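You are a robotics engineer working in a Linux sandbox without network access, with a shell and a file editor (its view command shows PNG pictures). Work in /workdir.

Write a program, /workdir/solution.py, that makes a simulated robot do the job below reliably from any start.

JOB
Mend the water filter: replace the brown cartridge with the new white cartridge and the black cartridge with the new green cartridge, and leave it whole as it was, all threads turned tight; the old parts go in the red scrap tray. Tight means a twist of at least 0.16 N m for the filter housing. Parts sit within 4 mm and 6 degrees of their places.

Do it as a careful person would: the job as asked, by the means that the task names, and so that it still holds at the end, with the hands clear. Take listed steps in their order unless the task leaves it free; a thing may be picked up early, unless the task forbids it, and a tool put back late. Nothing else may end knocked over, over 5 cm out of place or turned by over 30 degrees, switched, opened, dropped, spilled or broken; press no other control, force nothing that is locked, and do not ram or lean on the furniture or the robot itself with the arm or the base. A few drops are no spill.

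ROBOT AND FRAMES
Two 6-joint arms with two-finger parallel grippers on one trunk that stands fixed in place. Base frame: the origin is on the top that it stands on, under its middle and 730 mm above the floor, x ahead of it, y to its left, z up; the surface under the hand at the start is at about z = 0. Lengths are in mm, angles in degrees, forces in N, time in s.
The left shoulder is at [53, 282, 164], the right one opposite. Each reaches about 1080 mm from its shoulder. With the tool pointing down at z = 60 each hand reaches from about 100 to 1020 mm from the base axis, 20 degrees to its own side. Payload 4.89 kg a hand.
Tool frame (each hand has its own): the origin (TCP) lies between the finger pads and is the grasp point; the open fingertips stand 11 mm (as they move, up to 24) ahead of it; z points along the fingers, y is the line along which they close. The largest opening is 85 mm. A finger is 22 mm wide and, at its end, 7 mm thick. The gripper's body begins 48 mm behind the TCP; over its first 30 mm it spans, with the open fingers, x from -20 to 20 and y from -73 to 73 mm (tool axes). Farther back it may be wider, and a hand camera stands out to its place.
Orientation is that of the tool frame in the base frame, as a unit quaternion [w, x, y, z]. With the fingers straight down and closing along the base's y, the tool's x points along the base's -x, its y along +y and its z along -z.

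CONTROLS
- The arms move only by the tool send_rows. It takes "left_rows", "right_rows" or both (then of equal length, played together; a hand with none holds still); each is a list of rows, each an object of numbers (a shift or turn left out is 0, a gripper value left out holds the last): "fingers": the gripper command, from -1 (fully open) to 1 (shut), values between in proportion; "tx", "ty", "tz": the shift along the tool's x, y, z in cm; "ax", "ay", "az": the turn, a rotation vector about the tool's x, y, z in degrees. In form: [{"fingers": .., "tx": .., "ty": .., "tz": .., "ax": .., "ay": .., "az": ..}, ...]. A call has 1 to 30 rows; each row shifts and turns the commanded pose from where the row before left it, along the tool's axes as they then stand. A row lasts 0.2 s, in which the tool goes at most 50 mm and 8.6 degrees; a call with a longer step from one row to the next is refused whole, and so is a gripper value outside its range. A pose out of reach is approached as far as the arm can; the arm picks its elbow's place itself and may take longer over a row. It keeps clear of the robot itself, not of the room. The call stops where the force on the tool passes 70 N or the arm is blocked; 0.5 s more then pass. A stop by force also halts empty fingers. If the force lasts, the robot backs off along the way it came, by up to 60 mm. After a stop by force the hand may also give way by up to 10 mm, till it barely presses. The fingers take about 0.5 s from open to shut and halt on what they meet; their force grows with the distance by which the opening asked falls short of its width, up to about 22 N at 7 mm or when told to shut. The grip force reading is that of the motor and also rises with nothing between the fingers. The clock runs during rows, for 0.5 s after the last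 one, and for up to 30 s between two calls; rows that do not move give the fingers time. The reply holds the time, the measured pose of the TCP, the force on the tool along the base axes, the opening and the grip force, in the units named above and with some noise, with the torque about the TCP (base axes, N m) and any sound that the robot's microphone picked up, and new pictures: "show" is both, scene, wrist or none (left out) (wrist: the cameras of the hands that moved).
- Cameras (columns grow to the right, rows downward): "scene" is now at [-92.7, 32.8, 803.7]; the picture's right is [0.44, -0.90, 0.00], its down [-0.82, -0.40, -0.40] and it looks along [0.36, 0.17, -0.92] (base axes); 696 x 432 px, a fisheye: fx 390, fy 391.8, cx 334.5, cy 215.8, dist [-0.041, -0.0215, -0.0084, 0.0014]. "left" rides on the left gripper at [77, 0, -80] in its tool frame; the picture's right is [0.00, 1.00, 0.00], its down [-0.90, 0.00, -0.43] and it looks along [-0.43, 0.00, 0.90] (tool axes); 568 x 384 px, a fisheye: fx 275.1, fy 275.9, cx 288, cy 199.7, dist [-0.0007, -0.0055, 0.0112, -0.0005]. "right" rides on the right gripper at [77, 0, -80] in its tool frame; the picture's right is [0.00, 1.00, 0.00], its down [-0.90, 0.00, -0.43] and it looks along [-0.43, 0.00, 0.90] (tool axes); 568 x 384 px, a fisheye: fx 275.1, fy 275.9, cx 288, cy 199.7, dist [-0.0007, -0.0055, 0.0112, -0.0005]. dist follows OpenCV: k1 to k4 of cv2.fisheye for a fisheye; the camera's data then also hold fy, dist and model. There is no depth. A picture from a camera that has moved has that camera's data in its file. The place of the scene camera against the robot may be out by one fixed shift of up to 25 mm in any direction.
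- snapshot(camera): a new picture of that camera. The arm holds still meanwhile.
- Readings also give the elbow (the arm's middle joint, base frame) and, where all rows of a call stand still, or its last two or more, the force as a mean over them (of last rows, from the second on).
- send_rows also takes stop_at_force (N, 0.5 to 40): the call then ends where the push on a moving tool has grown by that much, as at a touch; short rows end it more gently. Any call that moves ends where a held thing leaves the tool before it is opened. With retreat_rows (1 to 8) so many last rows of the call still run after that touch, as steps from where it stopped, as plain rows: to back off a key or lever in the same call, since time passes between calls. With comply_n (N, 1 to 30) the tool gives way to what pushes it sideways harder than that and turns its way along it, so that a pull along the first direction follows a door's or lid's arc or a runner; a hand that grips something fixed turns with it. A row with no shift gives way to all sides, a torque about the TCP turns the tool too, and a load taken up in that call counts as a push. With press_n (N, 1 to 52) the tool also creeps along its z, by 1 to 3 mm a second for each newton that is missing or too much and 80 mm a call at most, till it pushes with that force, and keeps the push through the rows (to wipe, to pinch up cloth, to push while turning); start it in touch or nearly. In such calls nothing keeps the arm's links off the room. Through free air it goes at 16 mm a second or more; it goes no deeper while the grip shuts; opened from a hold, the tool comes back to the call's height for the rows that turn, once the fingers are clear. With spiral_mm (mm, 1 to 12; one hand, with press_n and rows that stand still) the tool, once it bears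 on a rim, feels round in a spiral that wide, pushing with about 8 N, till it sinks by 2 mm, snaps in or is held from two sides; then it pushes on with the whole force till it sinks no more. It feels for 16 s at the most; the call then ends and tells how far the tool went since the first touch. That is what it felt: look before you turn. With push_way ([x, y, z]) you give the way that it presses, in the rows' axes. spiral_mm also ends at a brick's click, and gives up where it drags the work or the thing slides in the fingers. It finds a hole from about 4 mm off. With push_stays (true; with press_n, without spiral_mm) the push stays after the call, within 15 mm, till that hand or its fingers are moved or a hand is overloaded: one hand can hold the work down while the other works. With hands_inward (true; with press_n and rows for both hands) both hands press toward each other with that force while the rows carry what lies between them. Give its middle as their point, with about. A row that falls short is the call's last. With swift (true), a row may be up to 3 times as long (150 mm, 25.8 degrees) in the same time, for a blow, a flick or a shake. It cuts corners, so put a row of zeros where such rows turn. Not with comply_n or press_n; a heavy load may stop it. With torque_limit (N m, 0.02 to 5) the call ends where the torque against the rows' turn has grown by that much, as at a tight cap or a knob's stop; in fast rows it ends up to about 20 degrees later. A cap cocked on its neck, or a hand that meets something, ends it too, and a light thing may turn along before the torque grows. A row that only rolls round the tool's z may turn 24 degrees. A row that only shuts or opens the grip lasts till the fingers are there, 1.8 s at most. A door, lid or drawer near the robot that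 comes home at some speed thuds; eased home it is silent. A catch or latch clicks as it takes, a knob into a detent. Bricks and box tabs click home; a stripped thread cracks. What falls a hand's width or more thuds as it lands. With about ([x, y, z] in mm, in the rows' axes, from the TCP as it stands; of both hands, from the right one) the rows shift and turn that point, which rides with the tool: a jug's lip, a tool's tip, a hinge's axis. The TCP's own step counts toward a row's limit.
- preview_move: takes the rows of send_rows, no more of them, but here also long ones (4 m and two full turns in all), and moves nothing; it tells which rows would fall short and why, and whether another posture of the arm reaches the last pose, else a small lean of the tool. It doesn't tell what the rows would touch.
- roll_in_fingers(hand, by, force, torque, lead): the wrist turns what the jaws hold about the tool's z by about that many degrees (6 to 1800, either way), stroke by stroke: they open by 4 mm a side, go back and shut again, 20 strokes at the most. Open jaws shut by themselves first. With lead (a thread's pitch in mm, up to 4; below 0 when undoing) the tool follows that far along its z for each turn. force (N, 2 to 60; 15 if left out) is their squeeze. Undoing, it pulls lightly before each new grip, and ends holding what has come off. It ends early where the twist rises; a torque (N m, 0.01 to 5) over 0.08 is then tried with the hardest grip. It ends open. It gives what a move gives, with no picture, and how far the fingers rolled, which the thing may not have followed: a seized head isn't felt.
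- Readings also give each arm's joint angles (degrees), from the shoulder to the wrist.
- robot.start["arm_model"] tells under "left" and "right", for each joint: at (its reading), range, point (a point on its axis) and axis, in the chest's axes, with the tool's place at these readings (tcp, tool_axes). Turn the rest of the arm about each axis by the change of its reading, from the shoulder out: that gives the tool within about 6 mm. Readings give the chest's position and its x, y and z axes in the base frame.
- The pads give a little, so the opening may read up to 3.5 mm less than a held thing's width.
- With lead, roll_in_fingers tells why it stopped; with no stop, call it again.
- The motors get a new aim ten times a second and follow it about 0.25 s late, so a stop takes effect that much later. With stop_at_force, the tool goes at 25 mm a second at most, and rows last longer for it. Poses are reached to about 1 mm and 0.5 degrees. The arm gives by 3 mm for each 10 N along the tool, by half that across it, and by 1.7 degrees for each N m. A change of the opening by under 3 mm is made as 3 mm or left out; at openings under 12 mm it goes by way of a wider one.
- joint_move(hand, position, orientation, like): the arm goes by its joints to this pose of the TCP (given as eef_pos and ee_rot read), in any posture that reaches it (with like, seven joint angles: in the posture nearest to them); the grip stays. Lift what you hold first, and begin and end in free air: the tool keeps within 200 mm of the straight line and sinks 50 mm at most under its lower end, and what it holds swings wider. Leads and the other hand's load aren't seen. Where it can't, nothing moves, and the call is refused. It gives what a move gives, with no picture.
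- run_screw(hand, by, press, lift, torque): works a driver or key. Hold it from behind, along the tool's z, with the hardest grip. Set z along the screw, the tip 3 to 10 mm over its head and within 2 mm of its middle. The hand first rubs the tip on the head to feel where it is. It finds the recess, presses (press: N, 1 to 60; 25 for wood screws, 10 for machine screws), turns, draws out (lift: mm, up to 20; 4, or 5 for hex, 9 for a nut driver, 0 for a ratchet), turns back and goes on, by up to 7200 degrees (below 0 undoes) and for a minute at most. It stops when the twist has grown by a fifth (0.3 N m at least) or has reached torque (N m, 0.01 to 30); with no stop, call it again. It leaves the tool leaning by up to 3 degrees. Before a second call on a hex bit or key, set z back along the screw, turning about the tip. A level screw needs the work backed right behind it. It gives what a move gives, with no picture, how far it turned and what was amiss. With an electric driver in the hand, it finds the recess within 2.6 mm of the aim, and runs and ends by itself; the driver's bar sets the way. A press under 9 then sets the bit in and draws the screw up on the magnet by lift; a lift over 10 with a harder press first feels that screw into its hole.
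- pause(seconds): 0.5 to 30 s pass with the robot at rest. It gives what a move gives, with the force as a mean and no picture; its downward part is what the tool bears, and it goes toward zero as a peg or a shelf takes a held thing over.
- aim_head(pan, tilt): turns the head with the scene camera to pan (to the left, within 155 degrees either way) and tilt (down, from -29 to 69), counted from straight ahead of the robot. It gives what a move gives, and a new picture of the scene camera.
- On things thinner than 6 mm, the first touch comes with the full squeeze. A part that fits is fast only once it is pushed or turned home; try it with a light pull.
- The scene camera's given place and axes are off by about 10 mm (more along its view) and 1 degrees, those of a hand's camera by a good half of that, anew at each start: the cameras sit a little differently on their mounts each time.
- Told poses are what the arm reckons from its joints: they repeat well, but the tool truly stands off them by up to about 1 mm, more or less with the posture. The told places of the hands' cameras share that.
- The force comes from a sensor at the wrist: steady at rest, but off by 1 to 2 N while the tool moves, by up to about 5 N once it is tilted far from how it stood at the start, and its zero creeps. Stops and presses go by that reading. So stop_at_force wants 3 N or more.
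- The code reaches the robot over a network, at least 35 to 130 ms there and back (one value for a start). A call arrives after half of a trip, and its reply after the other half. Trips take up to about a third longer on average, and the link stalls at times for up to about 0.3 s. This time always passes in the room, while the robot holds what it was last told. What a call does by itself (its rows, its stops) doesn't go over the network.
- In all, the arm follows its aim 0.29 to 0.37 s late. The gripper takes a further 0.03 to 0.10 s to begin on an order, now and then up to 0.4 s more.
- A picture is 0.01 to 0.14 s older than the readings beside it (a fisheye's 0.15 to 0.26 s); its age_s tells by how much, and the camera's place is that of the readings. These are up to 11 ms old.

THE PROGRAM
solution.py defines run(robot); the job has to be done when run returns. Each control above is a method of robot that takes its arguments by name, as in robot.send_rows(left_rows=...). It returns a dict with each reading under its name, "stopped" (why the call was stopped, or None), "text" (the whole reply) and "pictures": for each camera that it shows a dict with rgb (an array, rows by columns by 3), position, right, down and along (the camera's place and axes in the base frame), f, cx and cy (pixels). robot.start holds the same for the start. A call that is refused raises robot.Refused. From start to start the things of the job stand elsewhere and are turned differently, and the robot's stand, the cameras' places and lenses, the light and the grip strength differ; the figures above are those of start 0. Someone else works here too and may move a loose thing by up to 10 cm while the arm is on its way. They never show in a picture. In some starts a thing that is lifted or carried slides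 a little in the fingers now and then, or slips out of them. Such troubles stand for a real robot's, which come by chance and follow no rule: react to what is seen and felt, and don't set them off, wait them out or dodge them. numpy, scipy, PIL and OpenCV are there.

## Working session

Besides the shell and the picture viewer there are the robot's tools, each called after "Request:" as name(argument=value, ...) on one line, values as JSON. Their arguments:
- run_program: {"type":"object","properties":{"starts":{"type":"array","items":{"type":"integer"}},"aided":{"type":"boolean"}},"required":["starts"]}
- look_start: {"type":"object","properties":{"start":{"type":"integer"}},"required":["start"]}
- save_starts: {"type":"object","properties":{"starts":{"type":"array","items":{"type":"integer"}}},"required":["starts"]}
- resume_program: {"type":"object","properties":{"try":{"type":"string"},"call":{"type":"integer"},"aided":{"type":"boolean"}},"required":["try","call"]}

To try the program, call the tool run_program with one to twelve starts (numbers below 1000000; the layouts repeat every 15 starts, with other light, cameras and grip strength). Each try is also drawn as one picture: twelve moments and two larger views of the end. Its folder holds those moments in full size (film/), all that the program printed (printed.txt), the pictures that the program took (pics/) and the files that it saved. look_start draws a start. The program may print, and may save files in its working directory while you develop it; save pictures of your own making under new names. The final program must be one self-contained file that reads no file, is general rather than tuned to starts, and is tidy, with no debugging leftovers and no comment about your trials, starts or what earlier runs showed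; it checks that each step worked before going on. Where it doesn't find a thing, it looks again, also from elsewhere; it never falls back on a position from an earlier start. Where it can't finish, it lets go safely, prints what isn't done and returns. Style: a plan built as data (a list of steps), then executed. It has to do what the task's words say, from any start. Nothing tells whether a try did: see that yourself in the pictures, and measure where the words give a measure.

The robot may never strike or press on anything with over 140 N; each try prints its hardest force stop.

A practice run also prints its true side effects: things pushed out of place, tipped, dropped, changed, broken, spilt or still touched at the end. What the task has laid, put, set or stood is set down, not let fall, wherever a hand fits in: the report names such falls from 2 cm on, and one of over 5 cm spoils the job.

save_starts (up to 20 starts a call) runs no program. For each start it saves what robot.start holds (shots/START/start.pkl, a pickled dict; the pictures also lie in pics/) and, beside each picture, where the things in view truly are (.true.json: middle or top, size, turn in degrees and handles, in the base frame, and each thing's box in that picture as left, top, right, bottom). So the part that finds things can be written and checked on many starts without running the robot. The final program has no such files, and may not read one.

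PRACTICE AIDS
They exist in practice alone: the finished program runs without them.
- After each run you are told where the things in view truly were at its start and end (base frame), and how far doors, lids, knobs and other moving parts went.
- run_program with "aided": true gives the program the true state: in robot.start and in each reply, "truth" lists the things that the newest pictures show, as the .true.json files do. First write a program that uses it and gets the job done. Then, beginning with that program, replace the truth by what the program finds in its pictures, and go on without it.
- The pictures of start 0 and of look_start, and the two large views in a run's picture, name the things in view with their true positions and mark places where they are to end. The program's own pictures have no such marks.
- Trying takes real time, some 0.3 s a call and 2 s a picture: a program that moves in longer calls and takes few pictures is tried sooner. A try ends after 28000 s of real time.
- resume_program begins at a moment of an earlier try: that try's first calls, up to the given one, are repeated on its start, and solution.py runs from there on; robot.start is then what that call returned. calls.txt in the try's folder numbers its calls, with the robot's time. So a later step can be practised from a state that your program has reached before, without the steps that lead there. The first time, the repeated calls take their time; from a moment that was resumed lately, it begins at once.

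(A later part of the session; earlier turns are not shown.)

```bash
cd /workdir && wc -l src/*.py dev/*.py
```

```text
   443 src/a_model.py
   215 src/b_vision.py
   279 src/c_scene.py
   149 src/d_arm.py
   542 src/e_job.py
    73 dev/base.py
    88 dev/debug.py
   131 dev/e1.py
    25 dev/e2.py
    21 dev/e3.py
    33 dev/e4.py
    47 dev/e5.py
    26 dev/e6.py
    29 dev/e7.py
    65 dev/e8.py
    11 dev/ed.py
     9 dev/layouts.py
     7 dev/load.py
    86 dev/measure.py
    14 dev/mont.py
    26 dev/ov.py
    18 dev/ov2.py
    15 dev/replay.py
  1628 dev/sol.py
     9 dev/t1.py
    17 dev/t_black.py
    13 dev/t_blk.py
    15 dev/t_board.py
    19 dev/t_find.py
    19 dev/t_held.py
    15 dev/t_leaf.py
    13 dev/t_lie.py
    23 dev/t_lie2.py
    26 dev/t_mix.py
    13 dev/t_park.py
    21 dev/t_plan.py
     9 dev/t_plan2.py
    21 dev/t_plan3.py
    23 dev/t_push.py
    31 dev/t_rand.py
    28 dev/t_reg.py
    16 dev/t_reg2.py
    20 dev/t_res.py
    21 dev/t_rev.py
    10 dev/t_room.py
    13 dev/t_safe.py
    11 dev/t_show.py
    66 dev/t_sim.py
    21 dev/t_sup.py
    27 dev/t_vis.py
     9 dev/t_x.py
    26 dev/vis.py
    46 dev/x_mishap.py
    17 dev/x_tight.py
  4598 total
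```

```bash
cd /workdir && cat src/a_model.py
```

```text
"""Replace two cartridges of a three-stage water filter.

The right hand does the work and finds everything with its own camera, which it first
calibrates on the filter. Lengths are in mm, angles in degrees, forces in N.
A pose of the hand is (x, y, z, yaw, pitch); at yaw = pitch = 0 the fingers point down and
close along y, and a positive pitch brings the camera above the fingers.
"""
import collections
import contextlib
import copy
import itertools

import cv2
import numpy as np
from numpy.linalg import inv, norm
from scipy.ndimage import map_coordinates
from scipy.spatial.transform import Rotation

# ---------------------------------------------------------------------------------------------
# Geometry
# ---------------------------------------------------------------------------------------------

UP = np.array([0.0, 0.0, 1.0])


def unit(vectors):
    return vectors / (norm(vectors, axis=-1, keepdims=True) + 1e-9)


def heading(radians):
    return np.stack([np.cos(radians), np.sin(radians), 0 * radians], -1)


def bearing(vector):
    return np.degrees(np.arctan2(vector[1], vector[0]))


def spread(half, spacing):
    """Middles, from -1 to 1, of the stretches about this long that make up twice the half."""
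    count = int(round(2 * half / spacing))
    return (np.arange(count) + 0.5) * 2 / max(count, 1) - 1


def rigid(shift=(0, 0, 0), turn=(0, 0, 0)):
    """The frame with this origin and this rotation vector."""
    frame = np.eye(4)
    frame[:3, :3] = cv2.Rodrigues(np.radians(np.array(turn, float)))[0]
    frame[:3, 3] = shift
    return frame


def carried(frame, points):
    """Points of a frame, given in its parent's axes."""
    return np.asarray(points, float) @ frame[:3, :3].T + frame[:3, 3]


def along(foot, axis):
    """A frame at the foot whose z is the axis."""
    swing = np.cross(UP, axis)
    return rigid(foot, unit(swing) * np.degrees(np.arctan2(norm(swing), axis[2])))


def tool_frame(poses):
    """The tool's frame at one pose or at each of an array of poses."""
    poses = np.asarray(poses, float)
    yaw, pitch = np.radians(poses[..., 3]), np.radians(poses[..., 4])
    cy, sy, cp, sp = np.cos(yaw), np.sin(yaw), np.cos(pitch), np.sin(pitch)
    frame = np.zeros(poses.shape[:-1] + (4, 4))
    frame[..., :3, 0] = np.stack([-cy * cp, -sy * cp, sp], -1)
    frame[..., :3, 1] = np.stack([-sy, cy, 0 * cy], -1)
    frame[..., :3, 2] = np.stack([-cy * sp, -sy * sp, -cp], -1)
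    frame[..., :3, 3] = poses[..., :3]
    frame[..., 3, 3] = 1
    return frame


def raised(pose, by):
    return np.asarray(pose, float) + [0, 0, by, 0, 0]


class Shape:
    """A convex part of a body. Its methods work in its own frame, at its middle.

    The outline of a part with a tint is looked for in pictures. A part that is not solid is
    only a mark: it neither hides anything nor stands in the way. Edges of its own tint, or of
    one that it blends with, can't be made out in front of it.
    """

    blends = None

    def __init__(self, low, high, tint=None, solid=True, frame=np.eye(4), rounding=0):
        low, high = np.array(low, float), np.array(high, float)
        self.half = (high - low) / 2
        self.frame = frame @ rigid((low + high) / 2)
        self.tint, self.solid, self.rounding = tint, solid, rounding

    def distance(self, points):
        excess = self.excess(points)
        return norm(np.maximum(excess, 0), axis=-1) + np.minimum(excess.max(-1), 0)

    def hit(self, eye, rays):
        """How far each ray runs from the eye before it meets the part."""
        rays = np.where(abs(rays) < 1e-9, 1e-9, rays)
        ends = np.stack([(-self.half - eye) / rays, (self.half - eye) / rays])
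        enter, leave = self.narrow(eye, rays, ends.min(0).max(-1), ends.max(0).min(-1))
        return np.where((enter < leave) & (leave > 0), enter, np.inf)

    def moved(self, frame):
        twin = copy.copy(self)
        twin.frame = frame @ self.frame
        return twin

    def probes(self):
        """A few points inside the part, in its body's frame."""
        return carried(self.frame, 0.6 * self.half * np.vstack([np.eye(3), -np.eye(3)]))

    def outline(self, eyes, spacing):
        """For each eye: points on the edges, their outward side, and which lie on the silhouette."""
        rim, normals = (np.tile(array, (2, 1)) for array in self.rim(spacing))
        ends = np.repeat([1, -1], len(rim) // 2)
        points = rim + np.outer(ends, UP) * self.half
        sights = eyes[:, None] - points
        to_side, to_end = np.sum(sights * normals, -1), sights[..., 2] * ends
        outwards = unit(abs(to_end)[..., None] * normals + (abs(to_side) * ends)[..., None] * UP)
        inset = self.rounding * (normals + np.outer(ends, UP) - outwards)
        return points - inset, outwards, to_side * to_end < 0


class Slab(Shape):
    """A box between two corners."""

    def excess(self, points):
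        return abs(points) - self.half

    def narrow(self, eye, rays, enter, leave):
        return enter, leave

    def rim(self, spacing):
        found = []
        for normal in np.array([[1, 0, 0], [0, 1, 0], [-1, 0, 0], [0, -1, 0]]):
            run = np.cross(UP, normal) * self.half
            found += [(normal * self.half + k * run, normal) for k in spread(norm(run), spacing)]
        return np.array(found).transpose(1, 0, 2)


class Drum(Shape):
    """A cylinder along z."""

    def __init__(self, radius, low, high, tint=None, solid=True, y=0):
        super().__init__((-radius, y - radius, low), (radius, y + radius, high), tint, solid)

    def excess(self, points):
        across = np.hypot(points[..., 0], points[..., 1])
        return np.stack([across - self.half[0], abs(points[..., 2]) - self.half[2]], -1)

    def narrow(self, eye, rays, enter, leave):
        slope = np.sum(rays[:, :2] ** 2, 1)
        middle = -(rays[:, :2] @ eye[:2]) / slope
        chord = np.sqrt(np.maximum(middle ** 2 - (eye[:2] @ eye[:2] - self.half[0] ** 2) / slope, 0))
        return np.maximum(enter, middle - chord), np.minimum(leave, middle + chord)

    def rim(self, spacing):
        normals = heading(np.pi * spread(np.pi * self.half[0], spacing))
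        return self.half[0] * normals, normals

    def outline(self, eyes, spacing):
        radius, offset = self.half[0], norm(eyes[:, :2], axis=1, keepdims=True)
        levels = np.repeat(spread(self.half[2], spacing), 2)
        sides = np.resize([1, -1], len(levels))
        normals = heading(np.arctan2(eyes[:, 1:2], eyes[:, :1])
                          + sides * np.arccos(radius / np.maximum(offset, radius)))
        flanks = (radius * normals + np.outer(levels, UP) * self.half, normals,
                  np.broadcast_to(offset > 1.5 * radius, normals.shape[:2]))
        return [np.concatenate(pair, 1) for pair in zip(super().outline(eyes, spacing), flanks)]


class Bore(Drum):
    """The mark of a dark hole, of which only the lip on the eye's side shows sharply."""

    def __init__(self, radius, level):
        super().__init__(radius, level - 0.1, level + 0.1, "dark", solid=False)

    def outline(self, eyes, spacing):
        points, outwards, shown = super().outline(eyes, spacing)
        return points, outwards, shown & (np.sum(points[..., :2] * eyes[:, None, :2], -1) > 0)


class Body:
    """A thing made of parts. Its frame lies at its foot and is None until it is found."""

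    centre = (0, 0, 0)

    def __init__(self, name, parts, frame=None):
        self.name, self.parts, self.frame = name, parts, frame
        self.lost = frame is None

    def at(self, *point):
        return carried(self.frame, point)

    @property
    def middle(self):
        return self.at(*self.centre)

    def tinted(self):
        return [part for part in self.parts if part.tint]

    def solids(self):
        return [(part, inv(self.frame @ part.frame)) for part in self.parts if part.solid]

    def distance(self, points):
        return np.min([part.distance(carried(back, points)) for part, back in self.solids()], 0)


class Piece(Body):
    """A round thing that the hand carries. Socket is the one that it sits on, if any."""

    def __init__(self, name, parts, radius, length):
        super().__init__(name, parts)
        self.radius, self.length = radius, length
        self.centre = (0, 0, length / 2)
        self.socket, self.rise = None, 0.0

    def lose(self):
        self.lost, self.socket = True, None

    @property
    def axis(self):
        return self.frame[:3, 2]

    @property
    def lean(self):
        return np.degrees(np.arccos(min(self.axis[2], 1)))

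    def depth(self, axis):
        """How far the lowest point lies under the middle when the axis points this way."""
        rise = np.minimum(abs(axis[..., 2]), 1)
        return self.length / 2 * rise + self.radius * np.sqrt(1 - rise ** 2)

    def balls(self):
        """Middles and radii of balls that stand for the piece in tests for clearance."""
        radius, length = self.radius, self.length
        core = [(0, 0, z, radius) for z in np.linspace(radius, length - radius, 4)]
        rims = [(r * np.cos(a), r * np.sin(a), z, 4) for z in (4, length - 4)
                for r, count in ((radius - 3, 10), (radius / 2, 4))
                for a in np.linspace(0, 2 * np.pi, count, endpoint=False)]
        return np.array(core + rims)


# ---------------------------------------------------------------------------------------------
# The shapes of the things
# ---------------------------------------------------------------------------------------------

BOARD_TOP = 12.0                  # thickness of the board that everything stands on
BOARD_HALF = (160, 430)
TRAY_HALF = (100, 75)
TRAY_FLOOR = 4.0
SOCKETS = (-90.0, 0.0, 90.0)      # along the filter's y
DECK = 36.0                       # top of the filter's base, over the board
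SPIGOT = 21.0                     # height of a socket's spigot over the deck
THREAD = 8.0                      # how far a housing rises till it is free
LEAD = 4.0                        # and how far in one turn
KNOB_GRIP = 132.5                 # the TCP's height over a housing's foot when it holds the knob
KNOB_WIDTH = 43.0
CARTRIDGE_LENGTH = 95.0
LEAFLET_HALF = 213.0              # half the width of the leaflet's leaning panel


def board():
    x, y = BOARD_HALF
    return Body("board", [Slab((-x, -y, BOARD_TOP - 1), (x, y, BOARD_TOP), "grey"),
                          Slab((-x - 6, -y, 0), (-x + 8, y, 20))])


def tray():
    x, y = TRAY_HALF
    walls = [Slab((s * (x - 2) - 2, -y, 0), (s * (x - 2) + 2, y, 35)) for s in (-1, 1)]
    walls += [Slab((-x, s * (y - 2) - 2, 0), (x, s * (y - 2) + 2, 35)) for s in (-1, 1)]
    return Body("scrap tray", [Slab((-x - 0.5, -y - 0.5, 8), (x + 0.5, y + 0.5, 35.5), "red", solid=False),
                               Slab((-x, -y, 0), (x, y, TRAY_FLOOR))] + walls)


def leaflet():
    panel = Slab((-308, -LEAFLET_HALF, -3), (0, LEAFLET_HALF, 0), "white",
                 frame=rigid((96, 0, 0), (0, 60, 0)))
    props = [Slab((0, y - 2, 0), (40, y + 2, 215), frame=rigid((-82, 0, 0), (0, 11, 0)))
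             for y in (-126, 126)]
    return Body("leaflet", [panel] + props)


def filter_base():
    parts = [Slab((-48.4, -145.4, 0), (48.4, 185.4, DECK + 0.4), "white", rounding=4),
             Slab((-30, 138, DECK), (6, 206, 128)),
             Slab((-22, -163, 10), (-8, -145, 26))]
    for y in SOCKETS:
        collar = Drum(24.5, DECK, DECK + 13, y=y)
        collar.blends = "black"
        parts += [collar, Drum(5.5, DECK, DECK + SPIGOT, y=y)]
    return Body("filter", parts)


def seal(socket):
    """The rubber ring that shows at a socket without a housing."""
    return Drum(28.5, DECK, DECK + 1, "dark", solid=False, y=SOCKETS[socket])


def housing(name):
    parts = [Drum(29.4, 1.3, 16, "blue"), Drum(28, 16, 103), Drum(28.6, 103, 107.4, "blue"),
             Drum(20.8, 107.4, 126, "blue")]
    return Piece(name, parts, 29, 126)


def cartridge(colour):
    parts = [Drum(19, 0, 11, colour), Drum(18.25, 11, 84, colour), Drum(19, 84, 95, colour)]
    parts += [Bore(8.9, -0.2), Bore(8.9, CARTRIDGE_LENGTH + 0.2)]
    return Piece(colour + " cartridge", parts, 19, CARTRIDGE_LENGTH)


def fingertip(opening):
    """How far the fingertips stand ahead of the TCP."""
    return np.sqrt(57 ** 2 - (opening / 2 - 5) ** 2) - 32


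def gripper(opening, frame):
    """The gripper as its own camera sees it."""
    gap, tip = opening / 2, fingertip(opening)
    parts = [Slab((-22, -45, -80), (22, 45, -46))]
    for side in (rigid(), rigid(turn=(0, 0, 180))):
        parts += [Slab((-12, gap - 0.5, tip - 40), (12, gap + 9, tip + 1), frame=side),
                  Slab((-11, gap + 5, tip - 55), (11, gap + 17, tip - 14), frame=side),
                  Slab((-21, gap - 4, -80), (21, gap + 36, tip - 40), frame=side)]
    return Body("gripper", parts, frame)


# ---------------------------------------------------------------------------------------------
# The arm's reach and room
# ---------------------------------------------------------------------------------------------

SHOULDER = np.array([60.0, -420.0, 164.0])    # of the right arm, on its first axis
UPPER_ARM, FOREARM = 425.0, 392.0
WRIST_SIDE, WRIST_LINK, WRIST_TO_TCP = 134.0, 100.0, 242.0
ROLL_RANGE = 172.0


def swing_for(wrist):
    """The right arm's first joint angle, in radians, that brings the wrist here."""
    offset = wrist[..., :2] - SHOULDER[:2]
    side = np.arcsin(WRIST_SIDE / np.maximum(norm(offset, axis=-1), WRIST_SIDE))
    return np.arctan2(offset[..., 1], offset[..., 0]) - side


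def arm_balls(poses):
    """For each pose: the reach left to spare, and balls (x, y, z, radius) that cover the links."""
    frames = tool_frame(poses)
    pointing = frames[:, :3, 2]
    wrist = frames[:, :3, 3] - WRIST_TO_TCP * pointing
    swing = swing_for(wrist)
    ahead = np.stack([np.cos(swing), np.sin(swing), 0 * swing], 1)
    inward = np.cross(UP, ahead)
    link = np.cross(pointing, inward)
    knee = wrist - WRIST_LINK * unit(link)
    forward, rise = np.sum((knee - SHOULDER) * ahead, 1), knee[:, 2] - SHOULDER[2]
    span = np.hypot(forward, rise)
    bend = (UPPER_ARM ** 2 + span ** 2 - FOREARM ** 2) / (2 * UPPER_ARM * span)
    slope = np.arctan2(rise, forward) + np.arccos(np.clip(bend, -1, 1))
    upper = np.cos(slope)[:, None] * ahead + np.sin(slope)[:, None] * UP
    roll = np.degrees(np.arctan2(np.sum(link * frames[:, :3, 1], 1), -np.sum(link * frames[:, :3, 0], 1)))
    roll += 360 * np.round((np.degrees(swing) - poses[:, 3] - roll) / 360)
    spare = np.min([span - 220, 805 - span, 150 * (norm(link, axis=1) - 0.45), 2 * (ROLL_RANGE - abs(roll))], 0)
    shoulder, elbow = SHOULDER + 138 * inward, SHOULDER + UPPER_ARM * upper
    chain = [(shoulder + k * inward, 61) for k in (-60, -20, 20)]
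    chain += [(shoulder + k * upper, 52) for k in range(50, 400, 25)]
    chain += [(elbow + k * inward, 58) for k in (10, 80, 150)]
    chain += [(elbow + k * (knee - WRIST_SIDE * inward - elbow), 45) for k in np.linspace(0.15, 1, 7)]
    chain += [(knee - k * inward, 45) for k in (0, 50, 100)]
    chain += [(knee + k * unit(link), 45) for k in (-25, 50, 125)]
    chain += [(wrist + k * pointing, 45) for k in (-20, 40, 75)]
    return spare, np.stack([np.c_[place, np.full(len(poses), size)] for place, size in chain], 1)


def hand_balls(opening):
    """Balls (x, y, z, radius) in the tool's frame that cover the gripper and its camera."""
    gap, tip = opening / 2, fingertip(opening)
    balls = [(0, 0, -70, 24), (0, 0, -105, 42), (0, 0, -135, 44), (77, 0, -88, 24), (48, 0, -100, 22)]
    for side in (-1, 1):
        balls += [(x, side * (gap + 3.5), tip - z, 4.5) for x in (-7.5, 0, 7.5) for z in (3.5, 13)]
        balls += [(0, side * (gap + 6), tip - 27, 12), (0, side * (gap + 16), tip - 47, 17),
                  (0, side * (gap / 2 + 30), -52, 22), (0, side * 48, -74, 23), (0, side * 24, -70, 23)]
    return np.array(balls, float)


def clearances(poses, hand, bodies):
    """At each pose (columns): the gaps to each body and to the table, and the reach to spare."""
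    poses = np.atleast_2d(poses)
    spare, arm = arm_balls(poses)
    frames = tool_frame(poses)
    places = np.einsum("nij,kj->nki", frames[:, :3, :3], hand[:, :3]) + frames[:, None, :3, 3]
    places = np.concatenate([places, arm[..., :3]], 1)
    radii = np.r_[hand[:, 3], arm[0, :, 3]]
    gaps = [(body.distance(places) - radii).min(1) for body in bodies]
    return np.array(gaps + [(places[..., 2] - radii).min(1), spare])


def crowding(gaps, least=2.0):
    """A cost for poses that leave little room, infinite where they leave less than the least."""
    cost = np.sum(np.maximum(25 - gaps, 0) ** 2, 0) / 10
    return np.where(gaps.min(0) < least, np.inf, cost)


def between(start, end, step, turn):
    """Poses from start to end, the start left out, at most step mm and turn degrees apart."""
    change = np.asarray(end, float) - start
    count = int(np.ceil(max(norm(change[:3]) / step, norm(change[3:]) / turn, 1)))
    return start + change * np.arange(1, count + 1)[:, None] / count


def ways(start, end, height):
    """The corners of ways that cross at about this height: straight, or bowed out along x."""
    first, last = (raised(pose, max(height - pose[2], 0)) for pose in (start, end))
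    yield [first, last]
    for bow in (-70, 70, -110, 110, -150):
        corners = first + np.outer((0.15, 0.8), last - first)
        corners[:, 0] = (first[0] + last[0]) / 2 + bow
        yield [first, *corners, last]
        if height > end[2] + 60:
            yield [first, *corners, raised(end, 50)]


def route(start, end, hand, bodies, lowest):
    """The corners of the lowest roomy way up, across and down; else of the least cramped, if any."""
    at_start, at_end = clearances([start, end], hand, bodies).T
    wanted = np.r_[np.clip(np.minimum(at_start, at_end) - 1, 4, 18)[:-1], 2]
    least = np.minimum(at_start - 2, 2)
    best, best_lack = None, np.inf
    for height in max(min(start[2], end[2]), lowest) + np.arange(0, 300, 20):
        for corners in ways(start, end, height):
            poses = np.vstack(corners[:1] + [between(a, b, 12, 8) for a, b in zip(corners, corners[1:])])
            gaps = clearances(poses, hand, bodies).min(1)
            lack = norm(np.maximum(wanted - gaps, 0))
            if lack == 0:
                return corners
            if lack < best_lack and np.all(gaps >= least):
                best, best_lack = corners, lack
    return best
```

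```bash
cd /workdir && cat src/b_vision.py
```

```text
# ---------------------------------------------------------------------------------------------
# Seeing
# ---------------------------------------------------------------------------------------------

# The mixes of red, green and blue in which a tint stands out; its hue, saturation and brightness.
TINTS = {
    "blue": ([(-0.5, -0.5, 1.0)], (190, 250), (0.22, 1.0), (25, 256)),
    "green": ([(-0.5, 1.0, -0.5)], (95, 175), (0.3, 1.0), (25, 256)),
    "red": ([(1.0, -0.5, -0.5)], (-25, 20), (0.45, 1.0), (35, 256)),
    "brown": ([(0.0, 1.0, -1.0)], (15, 60), (0.2, 1.0), (45, 256)),
    "white": ([(0.3, 0.4, 0.3)], (0, 360), (0.0, 0.33), (95, 256)),
    "grey": ([(0.0, 0.0, 1.0)], (0, 360), (0.0, 0.4), (55, 256)),
    "black": ([(-1.0, 0.45, 0.0), (0.0, 0.0, -0.55)], (0, 360), (0.0, 1.0), (0, 125)),
    "dark": ([(-0.3, -0.4, -0.3)], (0, 360), (0.0, 1.0), (0, 190)),
}
FIELD_OF_VIEW = np.radians(58)    # from the camera's axis
MOUNT_SPREAD = (7, 7, 14, 0.7, 0.7, 0.7, 0.5)


class View:
    """A picture of the hand's camera.

    The mount, shared by all views, corrects the camera's told place: a shift, a turn, and the
    pixels by which edges appear farther out than they are.
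    """

    def __init__(self, picture, hand, mount):
        self.lens, self.hand, self.mount = picture, hand, mount
        self.told = rigid(picture["position"])
        axes = np.array([picture["right"], picture["down"], picture["along"]]).T
        self.told[:3, :3] = Rotation.from_matrix(axes).as_matrix()
        self.rgb = cv2.GaussianBlur(np.float32(picture["rgb"]), (0, 0), 0.7)
        self.layers = {}

    @property
    def frame(self):
        return self.told @ rigid(self.mount[:3], self.mount[3:6])

    @property
    def eye(self):
        return self.frame[:3, 3]

    def layer(self, tint):
        """Two pictures in one: how strong the tint's weakest mix is, and whether the colour fits it."""
        if tint not in self.layers:
            mixes, hues, saturations, values = TINTS[tint]
            hue, saturation, value = cv2.split(cv2.cvtColor(self.rgb, cv2.COLOR_RGB2HSV))
            fits = (((hue - hues[0]) % 360 <= hues[1] - hues[0])
                    & (saturations[0] <= saturation) & (saturation <= saturations[1])
                    & (values[0] <= value) & (value <= values[1]))
            self.layers[tint] = np.dstack([(self.rgb @ np.float32(mixes).T).min(-1), np.float32(fits)])
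        return self.layers[tint]

    def read(self, layer, points):
        """The layer's values where the points appear, and which of them are in the picture."""
        x, y, z = np.moveaxis(carried(inv(self.frame), points), -1, 0)
        off_axis = np.hypot(x, y) + 1e-9
        angle = np.arctan2(off_axis, z)
        scale = angle * np.polyval([*self.lens["dist"][::-1], 1], angle ** 2) / off_axis
        columns = self.lens["cx"] + self.lens["f"] * scale * x
        rows = self.lens["cy"] + self.lens["fy"] * scale * y
        height, width = layer.shape[:2]
        inside = ((angle < FIELD_OF_VIEW) & (columns > 2) & (columns < width - 3)
                  & (rows > 2) & (rows < height - 3))
        values = [map_coordinates(plane, [rows, columns], order=1) for plane in cv2.split(layer)]
        return np.array(values), inside

    def hidden(self, points, bodies, tints=None):
        """Which points lie behind one of the bodies, or, with their tints, merge with one."""
        eye = self.eye
        covered = np.zeros(len(points), bool)
        for body in bodies:
            for part, back in body.solids():
                run = part.hit(carried(back, eye), (points - eye) @ back[:3, :3].T)
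                alike = tints is not None and (tints == part.tint) | (tints == part.blends)
                covered |= run < np.where(alike, np.inf, 0.99)
        return covered


class Outline:
    """The points of a body's silhouette that a view should show, and the edges found near them."""

    def __init__(self, view, body, others, reach):
        self.view = view
        eye, focus = view.eye, view.lens["f"]
        spacing = max(2.5, 3 * norm(body.middle - eye) / focus)
        found = []
        for part in body.tinted():
            frame = body.frame @ part.frame
            points, outwards, shown = part.outline(carried(inv(frame), [eye]),
                                                   max(spacing, part.half.max() / 20))
            points, outwards = carried(frame, points[shown]), outwards[shown] @ frame[:3, :3].T
            apart = np.unique(np.round(unit(points - eye) * focus / 3), return_index=True, axis=0)[1]
            points, outwards = points[apart], outwards[apart]
            pixels = outwards * norm(points - eye, axis=1, keepdims=True) / focus
            found.append((points, pixels, *self.find_edges(part.tint, points, pixels, reach),
                          np.full(len(points), part.tint)))
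        points, pixels, offsets, inside, tints = map(np.concatenate, zip(*found))
        bare = ~view.hidden(points + 2 * pixels, [body], tints)
        clear = (bare & inside & ~view.hidden(points + 2 * pixels, [view.hand] + others, tints)
                 & ~view.hidden(points - 2 * pixels, [view.hand] + others))
        self.expected, self.share_in_view = int(clear.sum()), clear.sum() / max(bare.sum(), 1)
        camera = inv(view.frame)
        ways = unit(pixels @ camera[:2, :3].T)
        self.due = ways[clear].T @ ways[clear] + np.eye(2)
        clear &= np.isfinite(offsets)
        self.ways = ways[clear]
        self.points = carried(inv(body.frame), points[clear])
        self.edges = carried(camera, (points + offsets[:, None] * pixels)[clear])
        self.slopes = (pixels / np.sum(pixels ** 2, 1, keepdims=True))[clear] @ camera[:3, :3].T

    def find_edges(self, tint, points, pixels, reach):
        """How many pixels out from each point the tint ends: NaN where it does not within reach."""
        places = np.arange(-reach - 3, reach + 1.1, 0.5)
        lines = points[:, None] + places[:, None] * pixels[:, None]
        (mix, fits), inside = self.view.read(self.view.layer(tint), lines)
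        fall = mix[:, 3:-2] - mix[:, 5:]
        before, here, after = fall[:, :-2], fall[:, 1:-1], fall[:, 2:]
        places = places[5:-2]
        peaks = (here >= before) & (here > after) & (here > 3) & (np.maximum(fits[:, :-7], fits[:, 2:-5]) > 0.5)
        strength = np.where(peaks & inside[:, 7:], here * (1 - 0.6 * (places / (reach + 1)) ** 2), 0)
        best = np.arange(len(points)), strength.argmax(1)
        bend = np.minimum(before[best] - 2 * here[best] + after[best], -1e-6)
        offsets = places[best[1]] + 0.25 * (before[best] - after[best]) / bend
        return np.where(strength[best] > 0, offsets, np.nan), inside[:, len(places) // 2 + 6]

    def misfit(self, frame):
        """For the body at this frame: its points, the pixels per mm there, and their errors."""
        camera = self.view.frame
        points, slopes = carried(frame, self.points), self.slopes @ camera[:3, :3].T
        errors = np.sum((points - carried(camera, self.edges)) * slopes, 1) + self.view.mount[6]
        return points, slopes, errors

    def matches(self, frame):
        """Which points of the silhouette the picture bears out."""
        return abs(self.misfit(frame)[2]) < 1.3

    def support(self, frame):
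        return self.matches(frame).sum() / (self.expected + 5)

    def evidence(self, frame):
        """Points that are borne out, less half of those that are not."""
        return 1.5 * self.matches(frame).sum() - 0.5 * self.expected

    def support_all_round(self, frame):
        """A stricter measure, which two long edges alone or a mostly hidden body can't meet."""
        ways = self.ways[self.matches(frame)]
        weakest = np.linalg.eigvals(inv(self.due) @ ways.T @ ways).real.min()
        return min(weakest + 0.1, self.support(frame) * self.share_in_view)


def adjust(body, outlines, spreads, tolerance, mount_spreads=(0,) * 7, axes=np.eye(3)):
    """Move the body, and the camera on its mount, till the outlines lie on their edges.

    The spreads tell how far it may plausibly shift along the axes and turn about them.
    """
    spreads = np.r_[spreads, mount_spreads]
    total = np.zeros(13)
    for _ in range(6):
        pivot = body.middle
        rows, errors = [], []
        for outline in outlines:
            points, slopes, error = outline.misfit(body.frame)
            camera = outline.view.frame
            rows.append(np.c_[slopes @ axes, np.radians(np.cross(points - pivot, slopes)) @ axes,
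                              -slopes @ camera[:3, :3],
                              -np.radians(np.cross(points - camera[:3, 3], slopes)) @ camera[:3, :3],
                              np.ones(len(points))] * spreads)
            errors.append(error)
        rows, errors = np.vstack(rows), np.concatenate(errors)
        weighted = rows.T / (1 + (errors / tolerance) ** 2) / (2 * tolerance) ** 2
        step = -np.linalg.solve(weighted @ rows + np.eye(13), weighted @ errors + total)
        total += step
        step *= spreads
        body.frame = rigid(pivot + axes @ step[:3], axes @ step[3:6]) @ rigid(-pivot) @ body.frame
        outlines[0].view.mount += step[6:]


def fit(view, body, others, spreads, reaches=(10, 6, 4, 2.5), axes=np.eye(3)):
    """Draw the body onto the edges near it; returns its last outline."""
    for reach in reaches:
        outline = Outline(view, body, others, reach)
        adjust(body, [outline], spreads, reach / 4, axes=axes)
    return outline


def likely_frames(view, body, frames, margin, count=4):
    """Those of the frames at which the body's silhouette best parts its tints from the rest."""
    def placed(points):
        return points @ frames[:, :3, :3].transpose(0, 2, 1) + frames[:, None, :3, 3]

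    parts = sorted(body.tinted(), key=lambda part: -part.half.prod())
    fitting = sum(view.read(view.layer(part.tint), placed(part.probes()))[0][1].mean(1)
                  for part in parts if part.tint != "dark")
    frames = frames[fitting >= 0.45 * fitting.max(initial=0.1)]
    gains, weights = np.zeros(len(frames)), np.full(len(frames), 5)
    for part in parts:
        eyes = np.einsum("nji,nj->ni", frames[:, :3, :3], view.eye - frames[:, :3, 3])
        points, outwards, shown = part.outline(carried(inv(part.frame), eyes), 3 * margin)
        layer = view.layer(part.tint)
        (inner, fits), _ = view.read(layer, placed(carried(part.frame, points - margin * outwards)))
        (outer, _), inside = view.read(layer, placed(carried(part.frame, points + margin * outwards)))
        gains = gains + np.sum(np.tanh((inner - outer) / 30) * fits * (shown & inside), 1)
        weights = weights + np.sum(shown, 1)
        order = np.argsort(-gains / weights)[:3000]
        frames, gains, weights = frames[order], gains[order], weights[order]
    frames, best = frames[gains / weights > 0.1], []
    while len(frames) and len(best) < count:
        best.append(frames[0])
        middles = placed([body.centre])[:, 0]
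        frames = frames[(norm(middles - middles[0], axis=1) > 5 * margin)
                        | (np.sum(frames[:, :3, :3] * frames[0, :3, :3], (1, 2)) < 2.5)]
    return best
```

```bash
cd /workdir && cat src/c_scene.py
```

```text
# ---------------------------------------------------------------------------------------------
# What is known of the table
# ---------------------------------------------------------------------------------------------

RESTING = (12, 12, 0, 0, 0, 4)    # how a thing that rests may differ from where it is thought to be
ROUGHLY = (12, 12, 8, 1, 1, 4)    # and how it may seem to, before the camera is calibrated
SEATED = (3, 3, 4, 0, 0, 0)       # and how one on a socket may
SLIDING = (5, 1, 5, 0.5, 5, 0.5)  # and how a held thing may, along and about the tool's axes
GRIPPED = (0.7, 0.7, 0.7, 0.3, 0.3, 0.3)    # or one that has not slid
BORNE_OUT = 0.5                   # the share of its silhouette that shows a thing to be there
ENOUGH = 25                       # points of a silhouette that must be in view to tell


# Where a piece may be stood: on what, at which spots of it and at what cost, and on which socket.
Goal = collections.namedtuple("Goal", "support spots costs socket")


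def grid(xs, ys, step, turns):
    """Frames on a grid between these limits, with each of the turns (rotation matrices)."""
    places = np.stack(np.meshgrid(np.arange(*xs, step), np.arange(*ys, step)), -1).reshape(-1, 2)
    frames = np.tile(np.eye(4), (len(turns), len(places), 1, 1))
    frames[:, :, :3, :3] = np.array(turns)[:, None]
    frames[:, :, :2, 3] = places
    return frames.reshape(-1, 4, 4)


def yaws(limit, step):
    return [rigid(turn=yaw * UP)[:3, :3] for yaw in np.arange(-limit, limit + 1, step)]


class Scene:
    """The things and their places, kept up to date from the pictures."""

    def __init__(self):
        self.mount, self.spreads = np.zeros(7), ROUGHLY
        self.board, self.leaflet, self.tray, self.filter = board(), leaflet(), tray(), filter_base()
        self.housings = [housing(f"housing {k + 1}") for k in range(len(SOCKETS))]
        self.cartridges = {}
        for socket, piece in enumerate(self.housings):
            piece.socket = socket

    @property
    def pieces(self):
        return self.housings + list(self.cartridges.values())

    def known(self, without=()):
        things = [self.board, self.leaflet, self.tray, self.filter] + self.pieces
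        return [thing for thing in things if thing.frame is not None and thing not in without]

    def seated(self):
        return [piece for piece in self.pieces if piece.socket is not None]

    def loose(self, *without):
        return [piece for piece in self.pieces if piece.socket is None and piece not in without]

    def socket_frame(self, socket, rise=0.0):
        return rigid((0, SOCKETS[socket], DECK + rise))

    def seat(self, piece, socket, rise=0.0):
        piece.socket, piece.rise = socket, rise
        piece.frame, piece.lost = self.filter.frame @ self.socket_frame(socket, rise), False

    def seat_rise(self, piece):
        """How far over the deck the piece's foot rests when it is put on a socket."""
        return THREAD if piece in self.housings else 0.0

    def notice_socket(self, piece):
        foot = carried(inv(self.filter.frame), piece.at(0, 0, 0))
        near = [k for k, y in enumerate(SOCKETS) if np.hypot(foot[0], foot[1] - y) < 6]
        piece.socket = near[0] if near and piece.lean < 6 else None
        piece.rise = foot[2] - DECK

    def move(self, thing, frame):
        thing.frame, thing.lost = frame, False
        for piece in self.seated() if thing is self.filter else ():
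            self.seat(piece, piece.socket, piece.rise)

    def stand_in(self, thing):
        """A copy of the thing to try places with, the filter's with its housings; and all else."""
        body, members = copy.copy(thing), [thing]
        if thing is self.filter:
            for socket, piece in enumerate(self.housings):
                if piece.socket is None:
                    body.parts = body.parts + [seal(socket)]
                else:
                    members.append(piece)
                    body.parts = body.parts + [part.moved(self.socket_frame(socket, piece.rise))
                                               for part in piece.parts]
        return body, self.known(members)

    def ground(self, places):
        """The height of what lies under each place."""
        heights = np.zeros(len(places))
        for thing, top in zip((self.board, self.tray, self.filter), BOARD_TOP + np.r_[0, TRAY_FLOOR, DECK]):
            if thing.frame is not None:
                heights[thing.distance(np.c_[places[:, :2], np.full(len(places), top - 0.5)]) < 0] = top
        return heights

    def socket_frames(self, piece):
        """For each socket that is free for the piece, the frames at which it may sit on it."""
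        rivals = self.housings if piece in self.housings else self.pieces
        taken = {rival.socket for rival in rivals if rival is not piece}
        rises = np.linspace(0, THREAD if piece in self.housings else SPIGOT, 3)
        for socket in set(range(len(SOCKETS))) - taken:
            yield self.filter.frame @ [self.socket_frame(socket, rise) for rise in rises]

    def loose_frames(self, view, piece):
        """The frames in view at which the piece may stand, and then those at which it may lie."""
        others = self.known([piece])
        lying = heading(np.radians(np.arange(0, 360 if piece in self.housings else 180, 15)))
        for axes, step in (([UP], 6), (lying, 10)):
            turns = [along((0, 0, 0), axis)[:3, :3] for axis in axes]
            frames = grid((230, 760), (-650, 650), step, turns)
            middles = frames[:, :3, 3]
            middles[:, 2] = self.ground(middles) + piece.depth(frames[:, :3, 2])
            free = [other.distance(middles) > piece.radius - 4 for other in others]
            frames = frames[np.all(free, 0) & ~view.hidden(middles, [view.hand] + others)]
            yield frames @ rigid((0, 0, -piece.length / 2))

    def search(self, view, thing):
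        """Look for the thing all over the view; tells whether it was found."""
        if thing is self.board:
            return self.try_frames(view, thing, grid((380, 580), (-200, 200), 12, yaws(20, 2)), 12)
        if thing is self.leaflet:
            return self.try_frames(view, thing, grid((100, 300), (-320, 320), 12, yaws(21, 3)), 12)
        if not isinstance(thing, Piece):
            frames = grid((330, 630), (-500, 520), 10, yaws(40, 5) if thing is self.filter else yaws(90, 10))
            return self.try_frames(view, thing, rigid(BOARD_TOP * UP) @ frames, 8)
        found = (any(self.try_frames(view, thing, frames, 6, SEATED) for frames in self.socket_frames(thing))
                 or any(self.try_frames(view, thing, frames, 6, all_round=True)
                        for frames in self.loose_frames(view, thing)))
        if found:
            self.notice_socket(thing)
        return found

    def try_frames(self, view, thing, frames, margin, spreads=None, all_round=False):
        """Fit the thing at the likeliest of the frames; it takes the best that is borne out."""
        body, others = self.stand_in(thing)
        found = []
        for body.frame in likely_frames(view, body, frames, margin):
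            outline = fit(view, body, others, spreads or self.spreads)
            support = (outline.support_all_round if all_round else outline.support)(body.frame)
            if outline.expected >= ENOUGH and support > BORNE_OUT:
                found.append((outline.matches(body.frame).sum(), body.frame))
        if found:
            self.move(thing, max(found, key=lambda pair: pair[0])[1])
        return bool(found)

    def in_view(self, view, thing, share=0.0):
        """Whether enough of the thing's silhouette should show to tell where it is."""
        outline = Outline(view, *self.stand_in(thing), 1)
        return outline.expected >= ENOUGH and outline.share_in_view >= share

    def track(self, view, thing, dead_band=0.0):
        """Tells whether the thing is there; refines its place if it shows so many pixels off."""
        body, others = self.stand_in(thing)
        outline = fit(view, body, others, self.spreads)
        if outline.expected < ENOUGH or outline.support(body.frame) < BORNE_OUT:
            return False
        if np.percentile(abs(outline.misfit(thing.frame)[2]), 90) >= dead_band:
            self.move(thing, body.frame)
        return True

    def calibrate(self, views):
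        """Find the camera's true place on the hand from views of the filter from several sides."""
        body, others = self.stand_in(self.filter)
        outlines = []
        for view in views:
            near = self.filter.frame @ grid((-36, 37), (-36, 37), 4, [np.eye(3)])
            for body.frame in likely_frames(view, body, near, 5, count=1):
                outlines.append(fit(view, body, others, ROUGHLY, (10, 6, 3)))
        x, y, _ = self.filter.middle
        body.frame = rigid((x, y, BOARD_TOP), UP * bearing(self.filter.frame[:3, 0]))
        for tolerance in (8, 2, 1, 0.6):
            adjust(body, outlines, RESTING, tolerance, MOUNT_SPREAD)
            outlines = [Outline(view, body, others, 3) for view in views] if tolerance < 8 else outlines
        self.move(self.filter, body.frame)
        self.spreads = RESTING
        return min(outline.support(body.frame) for outline in outlines) > BORNE_OUT

    def colours_inside(self, views):
        """For each housing, the colour of its cartridge where the glass reflects little."""
        colours = []
        for piece in self.housings:
            core = carried(piece.frame, list(itertools.product((-7, 0, 7), (-7, 0, 7), range(30, 91, 6))))
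            screens = self.known([piece]) + [Body("cap", piece.tinted(), piece.frame)]
            samples = []
            for view in views:
                rgb, inside = view.read(view.rgb, core)
                slanted = unit(view.eye - core)[:, 2] < np.cos(np.radians(28))
                samples.append(rgb.T[inside & slanted & ~view.hidden(core, [view.hand] + screens)])
            colours.append(np.median(np.vstack(samples), 0))
        return np.array(colours)

    def missing(self):
        return [thing for thing in [self.filter, self.leaflet, self.tray, self.board] + self.pieces
                if thing.lost]

    def review(self, view, held):
        """Follow up whatever the view shows to have been moved."""
        for thing in [self.filter, self.tray, self.leaflet] + self.loose(held):
            if not thing.lost and self.in_view(view, thing, 0.35) and not self.track(view, thing, 5):
                self.search(view, thing)

    def confirm(self, view, piece, least=BORNE_OUT):
        """Measure the piece by itself; it counts as lost if less of it is borne out than the least."""
        if piece.socket is not None:
            self.track(view, self.filter)
        body, others = self.stand_in(piece)
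        outline = fit(view, body, others, self.spreads if piece.socket is None else SEATED)
        if outline.support(body.frame) >= BORNE_OUT:
            self.move(piece, body.frame)
            self.notice_socket(piece)
        elif outline.expected >= ENOUGH and outline.support(body.frame) < least:
            piece.lose()
        return not piece.lost

    def track_held(self, view, piece, tool):
        """Follow the piece if it has plainly slid down or swung between the fingers."""
        body, others = self.stand_in(piece)
        pivot, axes = tool[:3, 3], tool[:3, :3]
        still = fit(view, body, others, GRIPPED, (4, 2.5), axes)
        if still.support(body.frame) > 0.75:
            return
        best, frame = still.evidence(body.frame) + 12, piece.frame
        for drop, swing in itertools.product(range(-8, 33, 8), (0, -10, 10)):
            body.frame = rigid(pivot, swing * axes[:, 1]) @ rigid(-pivot - drop * UP) @ piece.frame
            slid = fit(view, body, others, SLIDING, (14, 7, 4, 2.5), axes)
            if slid.support(body.frame) > 0.6 and slid.evidence(body.frame) > best:
                best, frame = slid.evidence(body.frame), body.frame
        self.move(piece, frame)

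    def is_at(self, piece, goal):
        if goal.socket is not None:
            return piece.socket == goal.socket and piece.rise < self.seat_rise(piece) + 6
        return self.is_scrapped(piece) if goal.support is self.tray else piece.lean < 6 and piece.socket is None

    def is_scrapped(self, piece):
        x, y, _ = carried(inv(self.tray.frame), piece.middle)
        return abs(x) < TRAY_HALF[0] - 15 and abs(y) < TRAY_HALF[1] - 15

    def sheathed(self, piece, socket):
        """How far the piece must rise from the socket to come clear of what is inside it."""
        if socket is None:
            return 0
        return CARTRIDGE_LENGTH - THREAD if piece in self.housings else SPIGOT

    def free_spots(self, piece, support, half, height, away_from=None):
        """A goal made of the spots on the support that leave the piece and the arm the most room."""
        reach = np.array(half) - piece.radius - 14
        xs, ys = (np.linspace(-limit, limit, 1 + int(2 * limit / 25)) for limit in reach)
        spots = np.array(list(itertools.product(xs, ys, [height])))
        places = carried(support.frame, spots)
        gaps = np.min([thing.distance(places + UP * z) for z in (20, 60, 110)
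                       for thing in self.known([piece, support, self.board])], 0) - piece.radius
        edge = (reach - abs(spots[:, :2])).min(1)
        costs = (np.maximum(70 - gaps, 0) ** 2 / 60 + np.maximum(25 - edge, 0) / 5
                 + norm((places - piece.middle)[:, :2], axis=1) / 25)
        if support is self.board:
            from_above = np.c_[places + UP * piece.length, np.zeros((len(places), 2))]
            costs += np.maximum(20 - clearances(from_above, hand_balls(0), [self.leaflet]).min(0), 0) ** 2
        if away_from is not None:
            costs += np.maximum(200 - norm(places - away_from.middle, axis=1), 0)
        best = [k for k in np.argsort(costs) if gaps[k] > 10][:24]
        if not best:
            raise Unfinished(f"there is no free spot for the {piece.name}")
        return Goal(support, spots[best], costs[best], None)

    def on_board(self, piece, away_from=None):
        return self.free_spots(piece, self.board, np.array(BOARD_HALF) - 20, BOARD_TOP, away_from)

    def in_tray(self, piece):
        return self.free_spots(piece, self.tray, TRAY_HALF, TRAY_FLOOR)

    def on_socket(self, piece, socket):
        spot = (0, SOCKETS[socket], DECK + self.seat_rise(piece))
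        return Goal(self.filter, np.array([spot]), np.zeros(1), socket)
```

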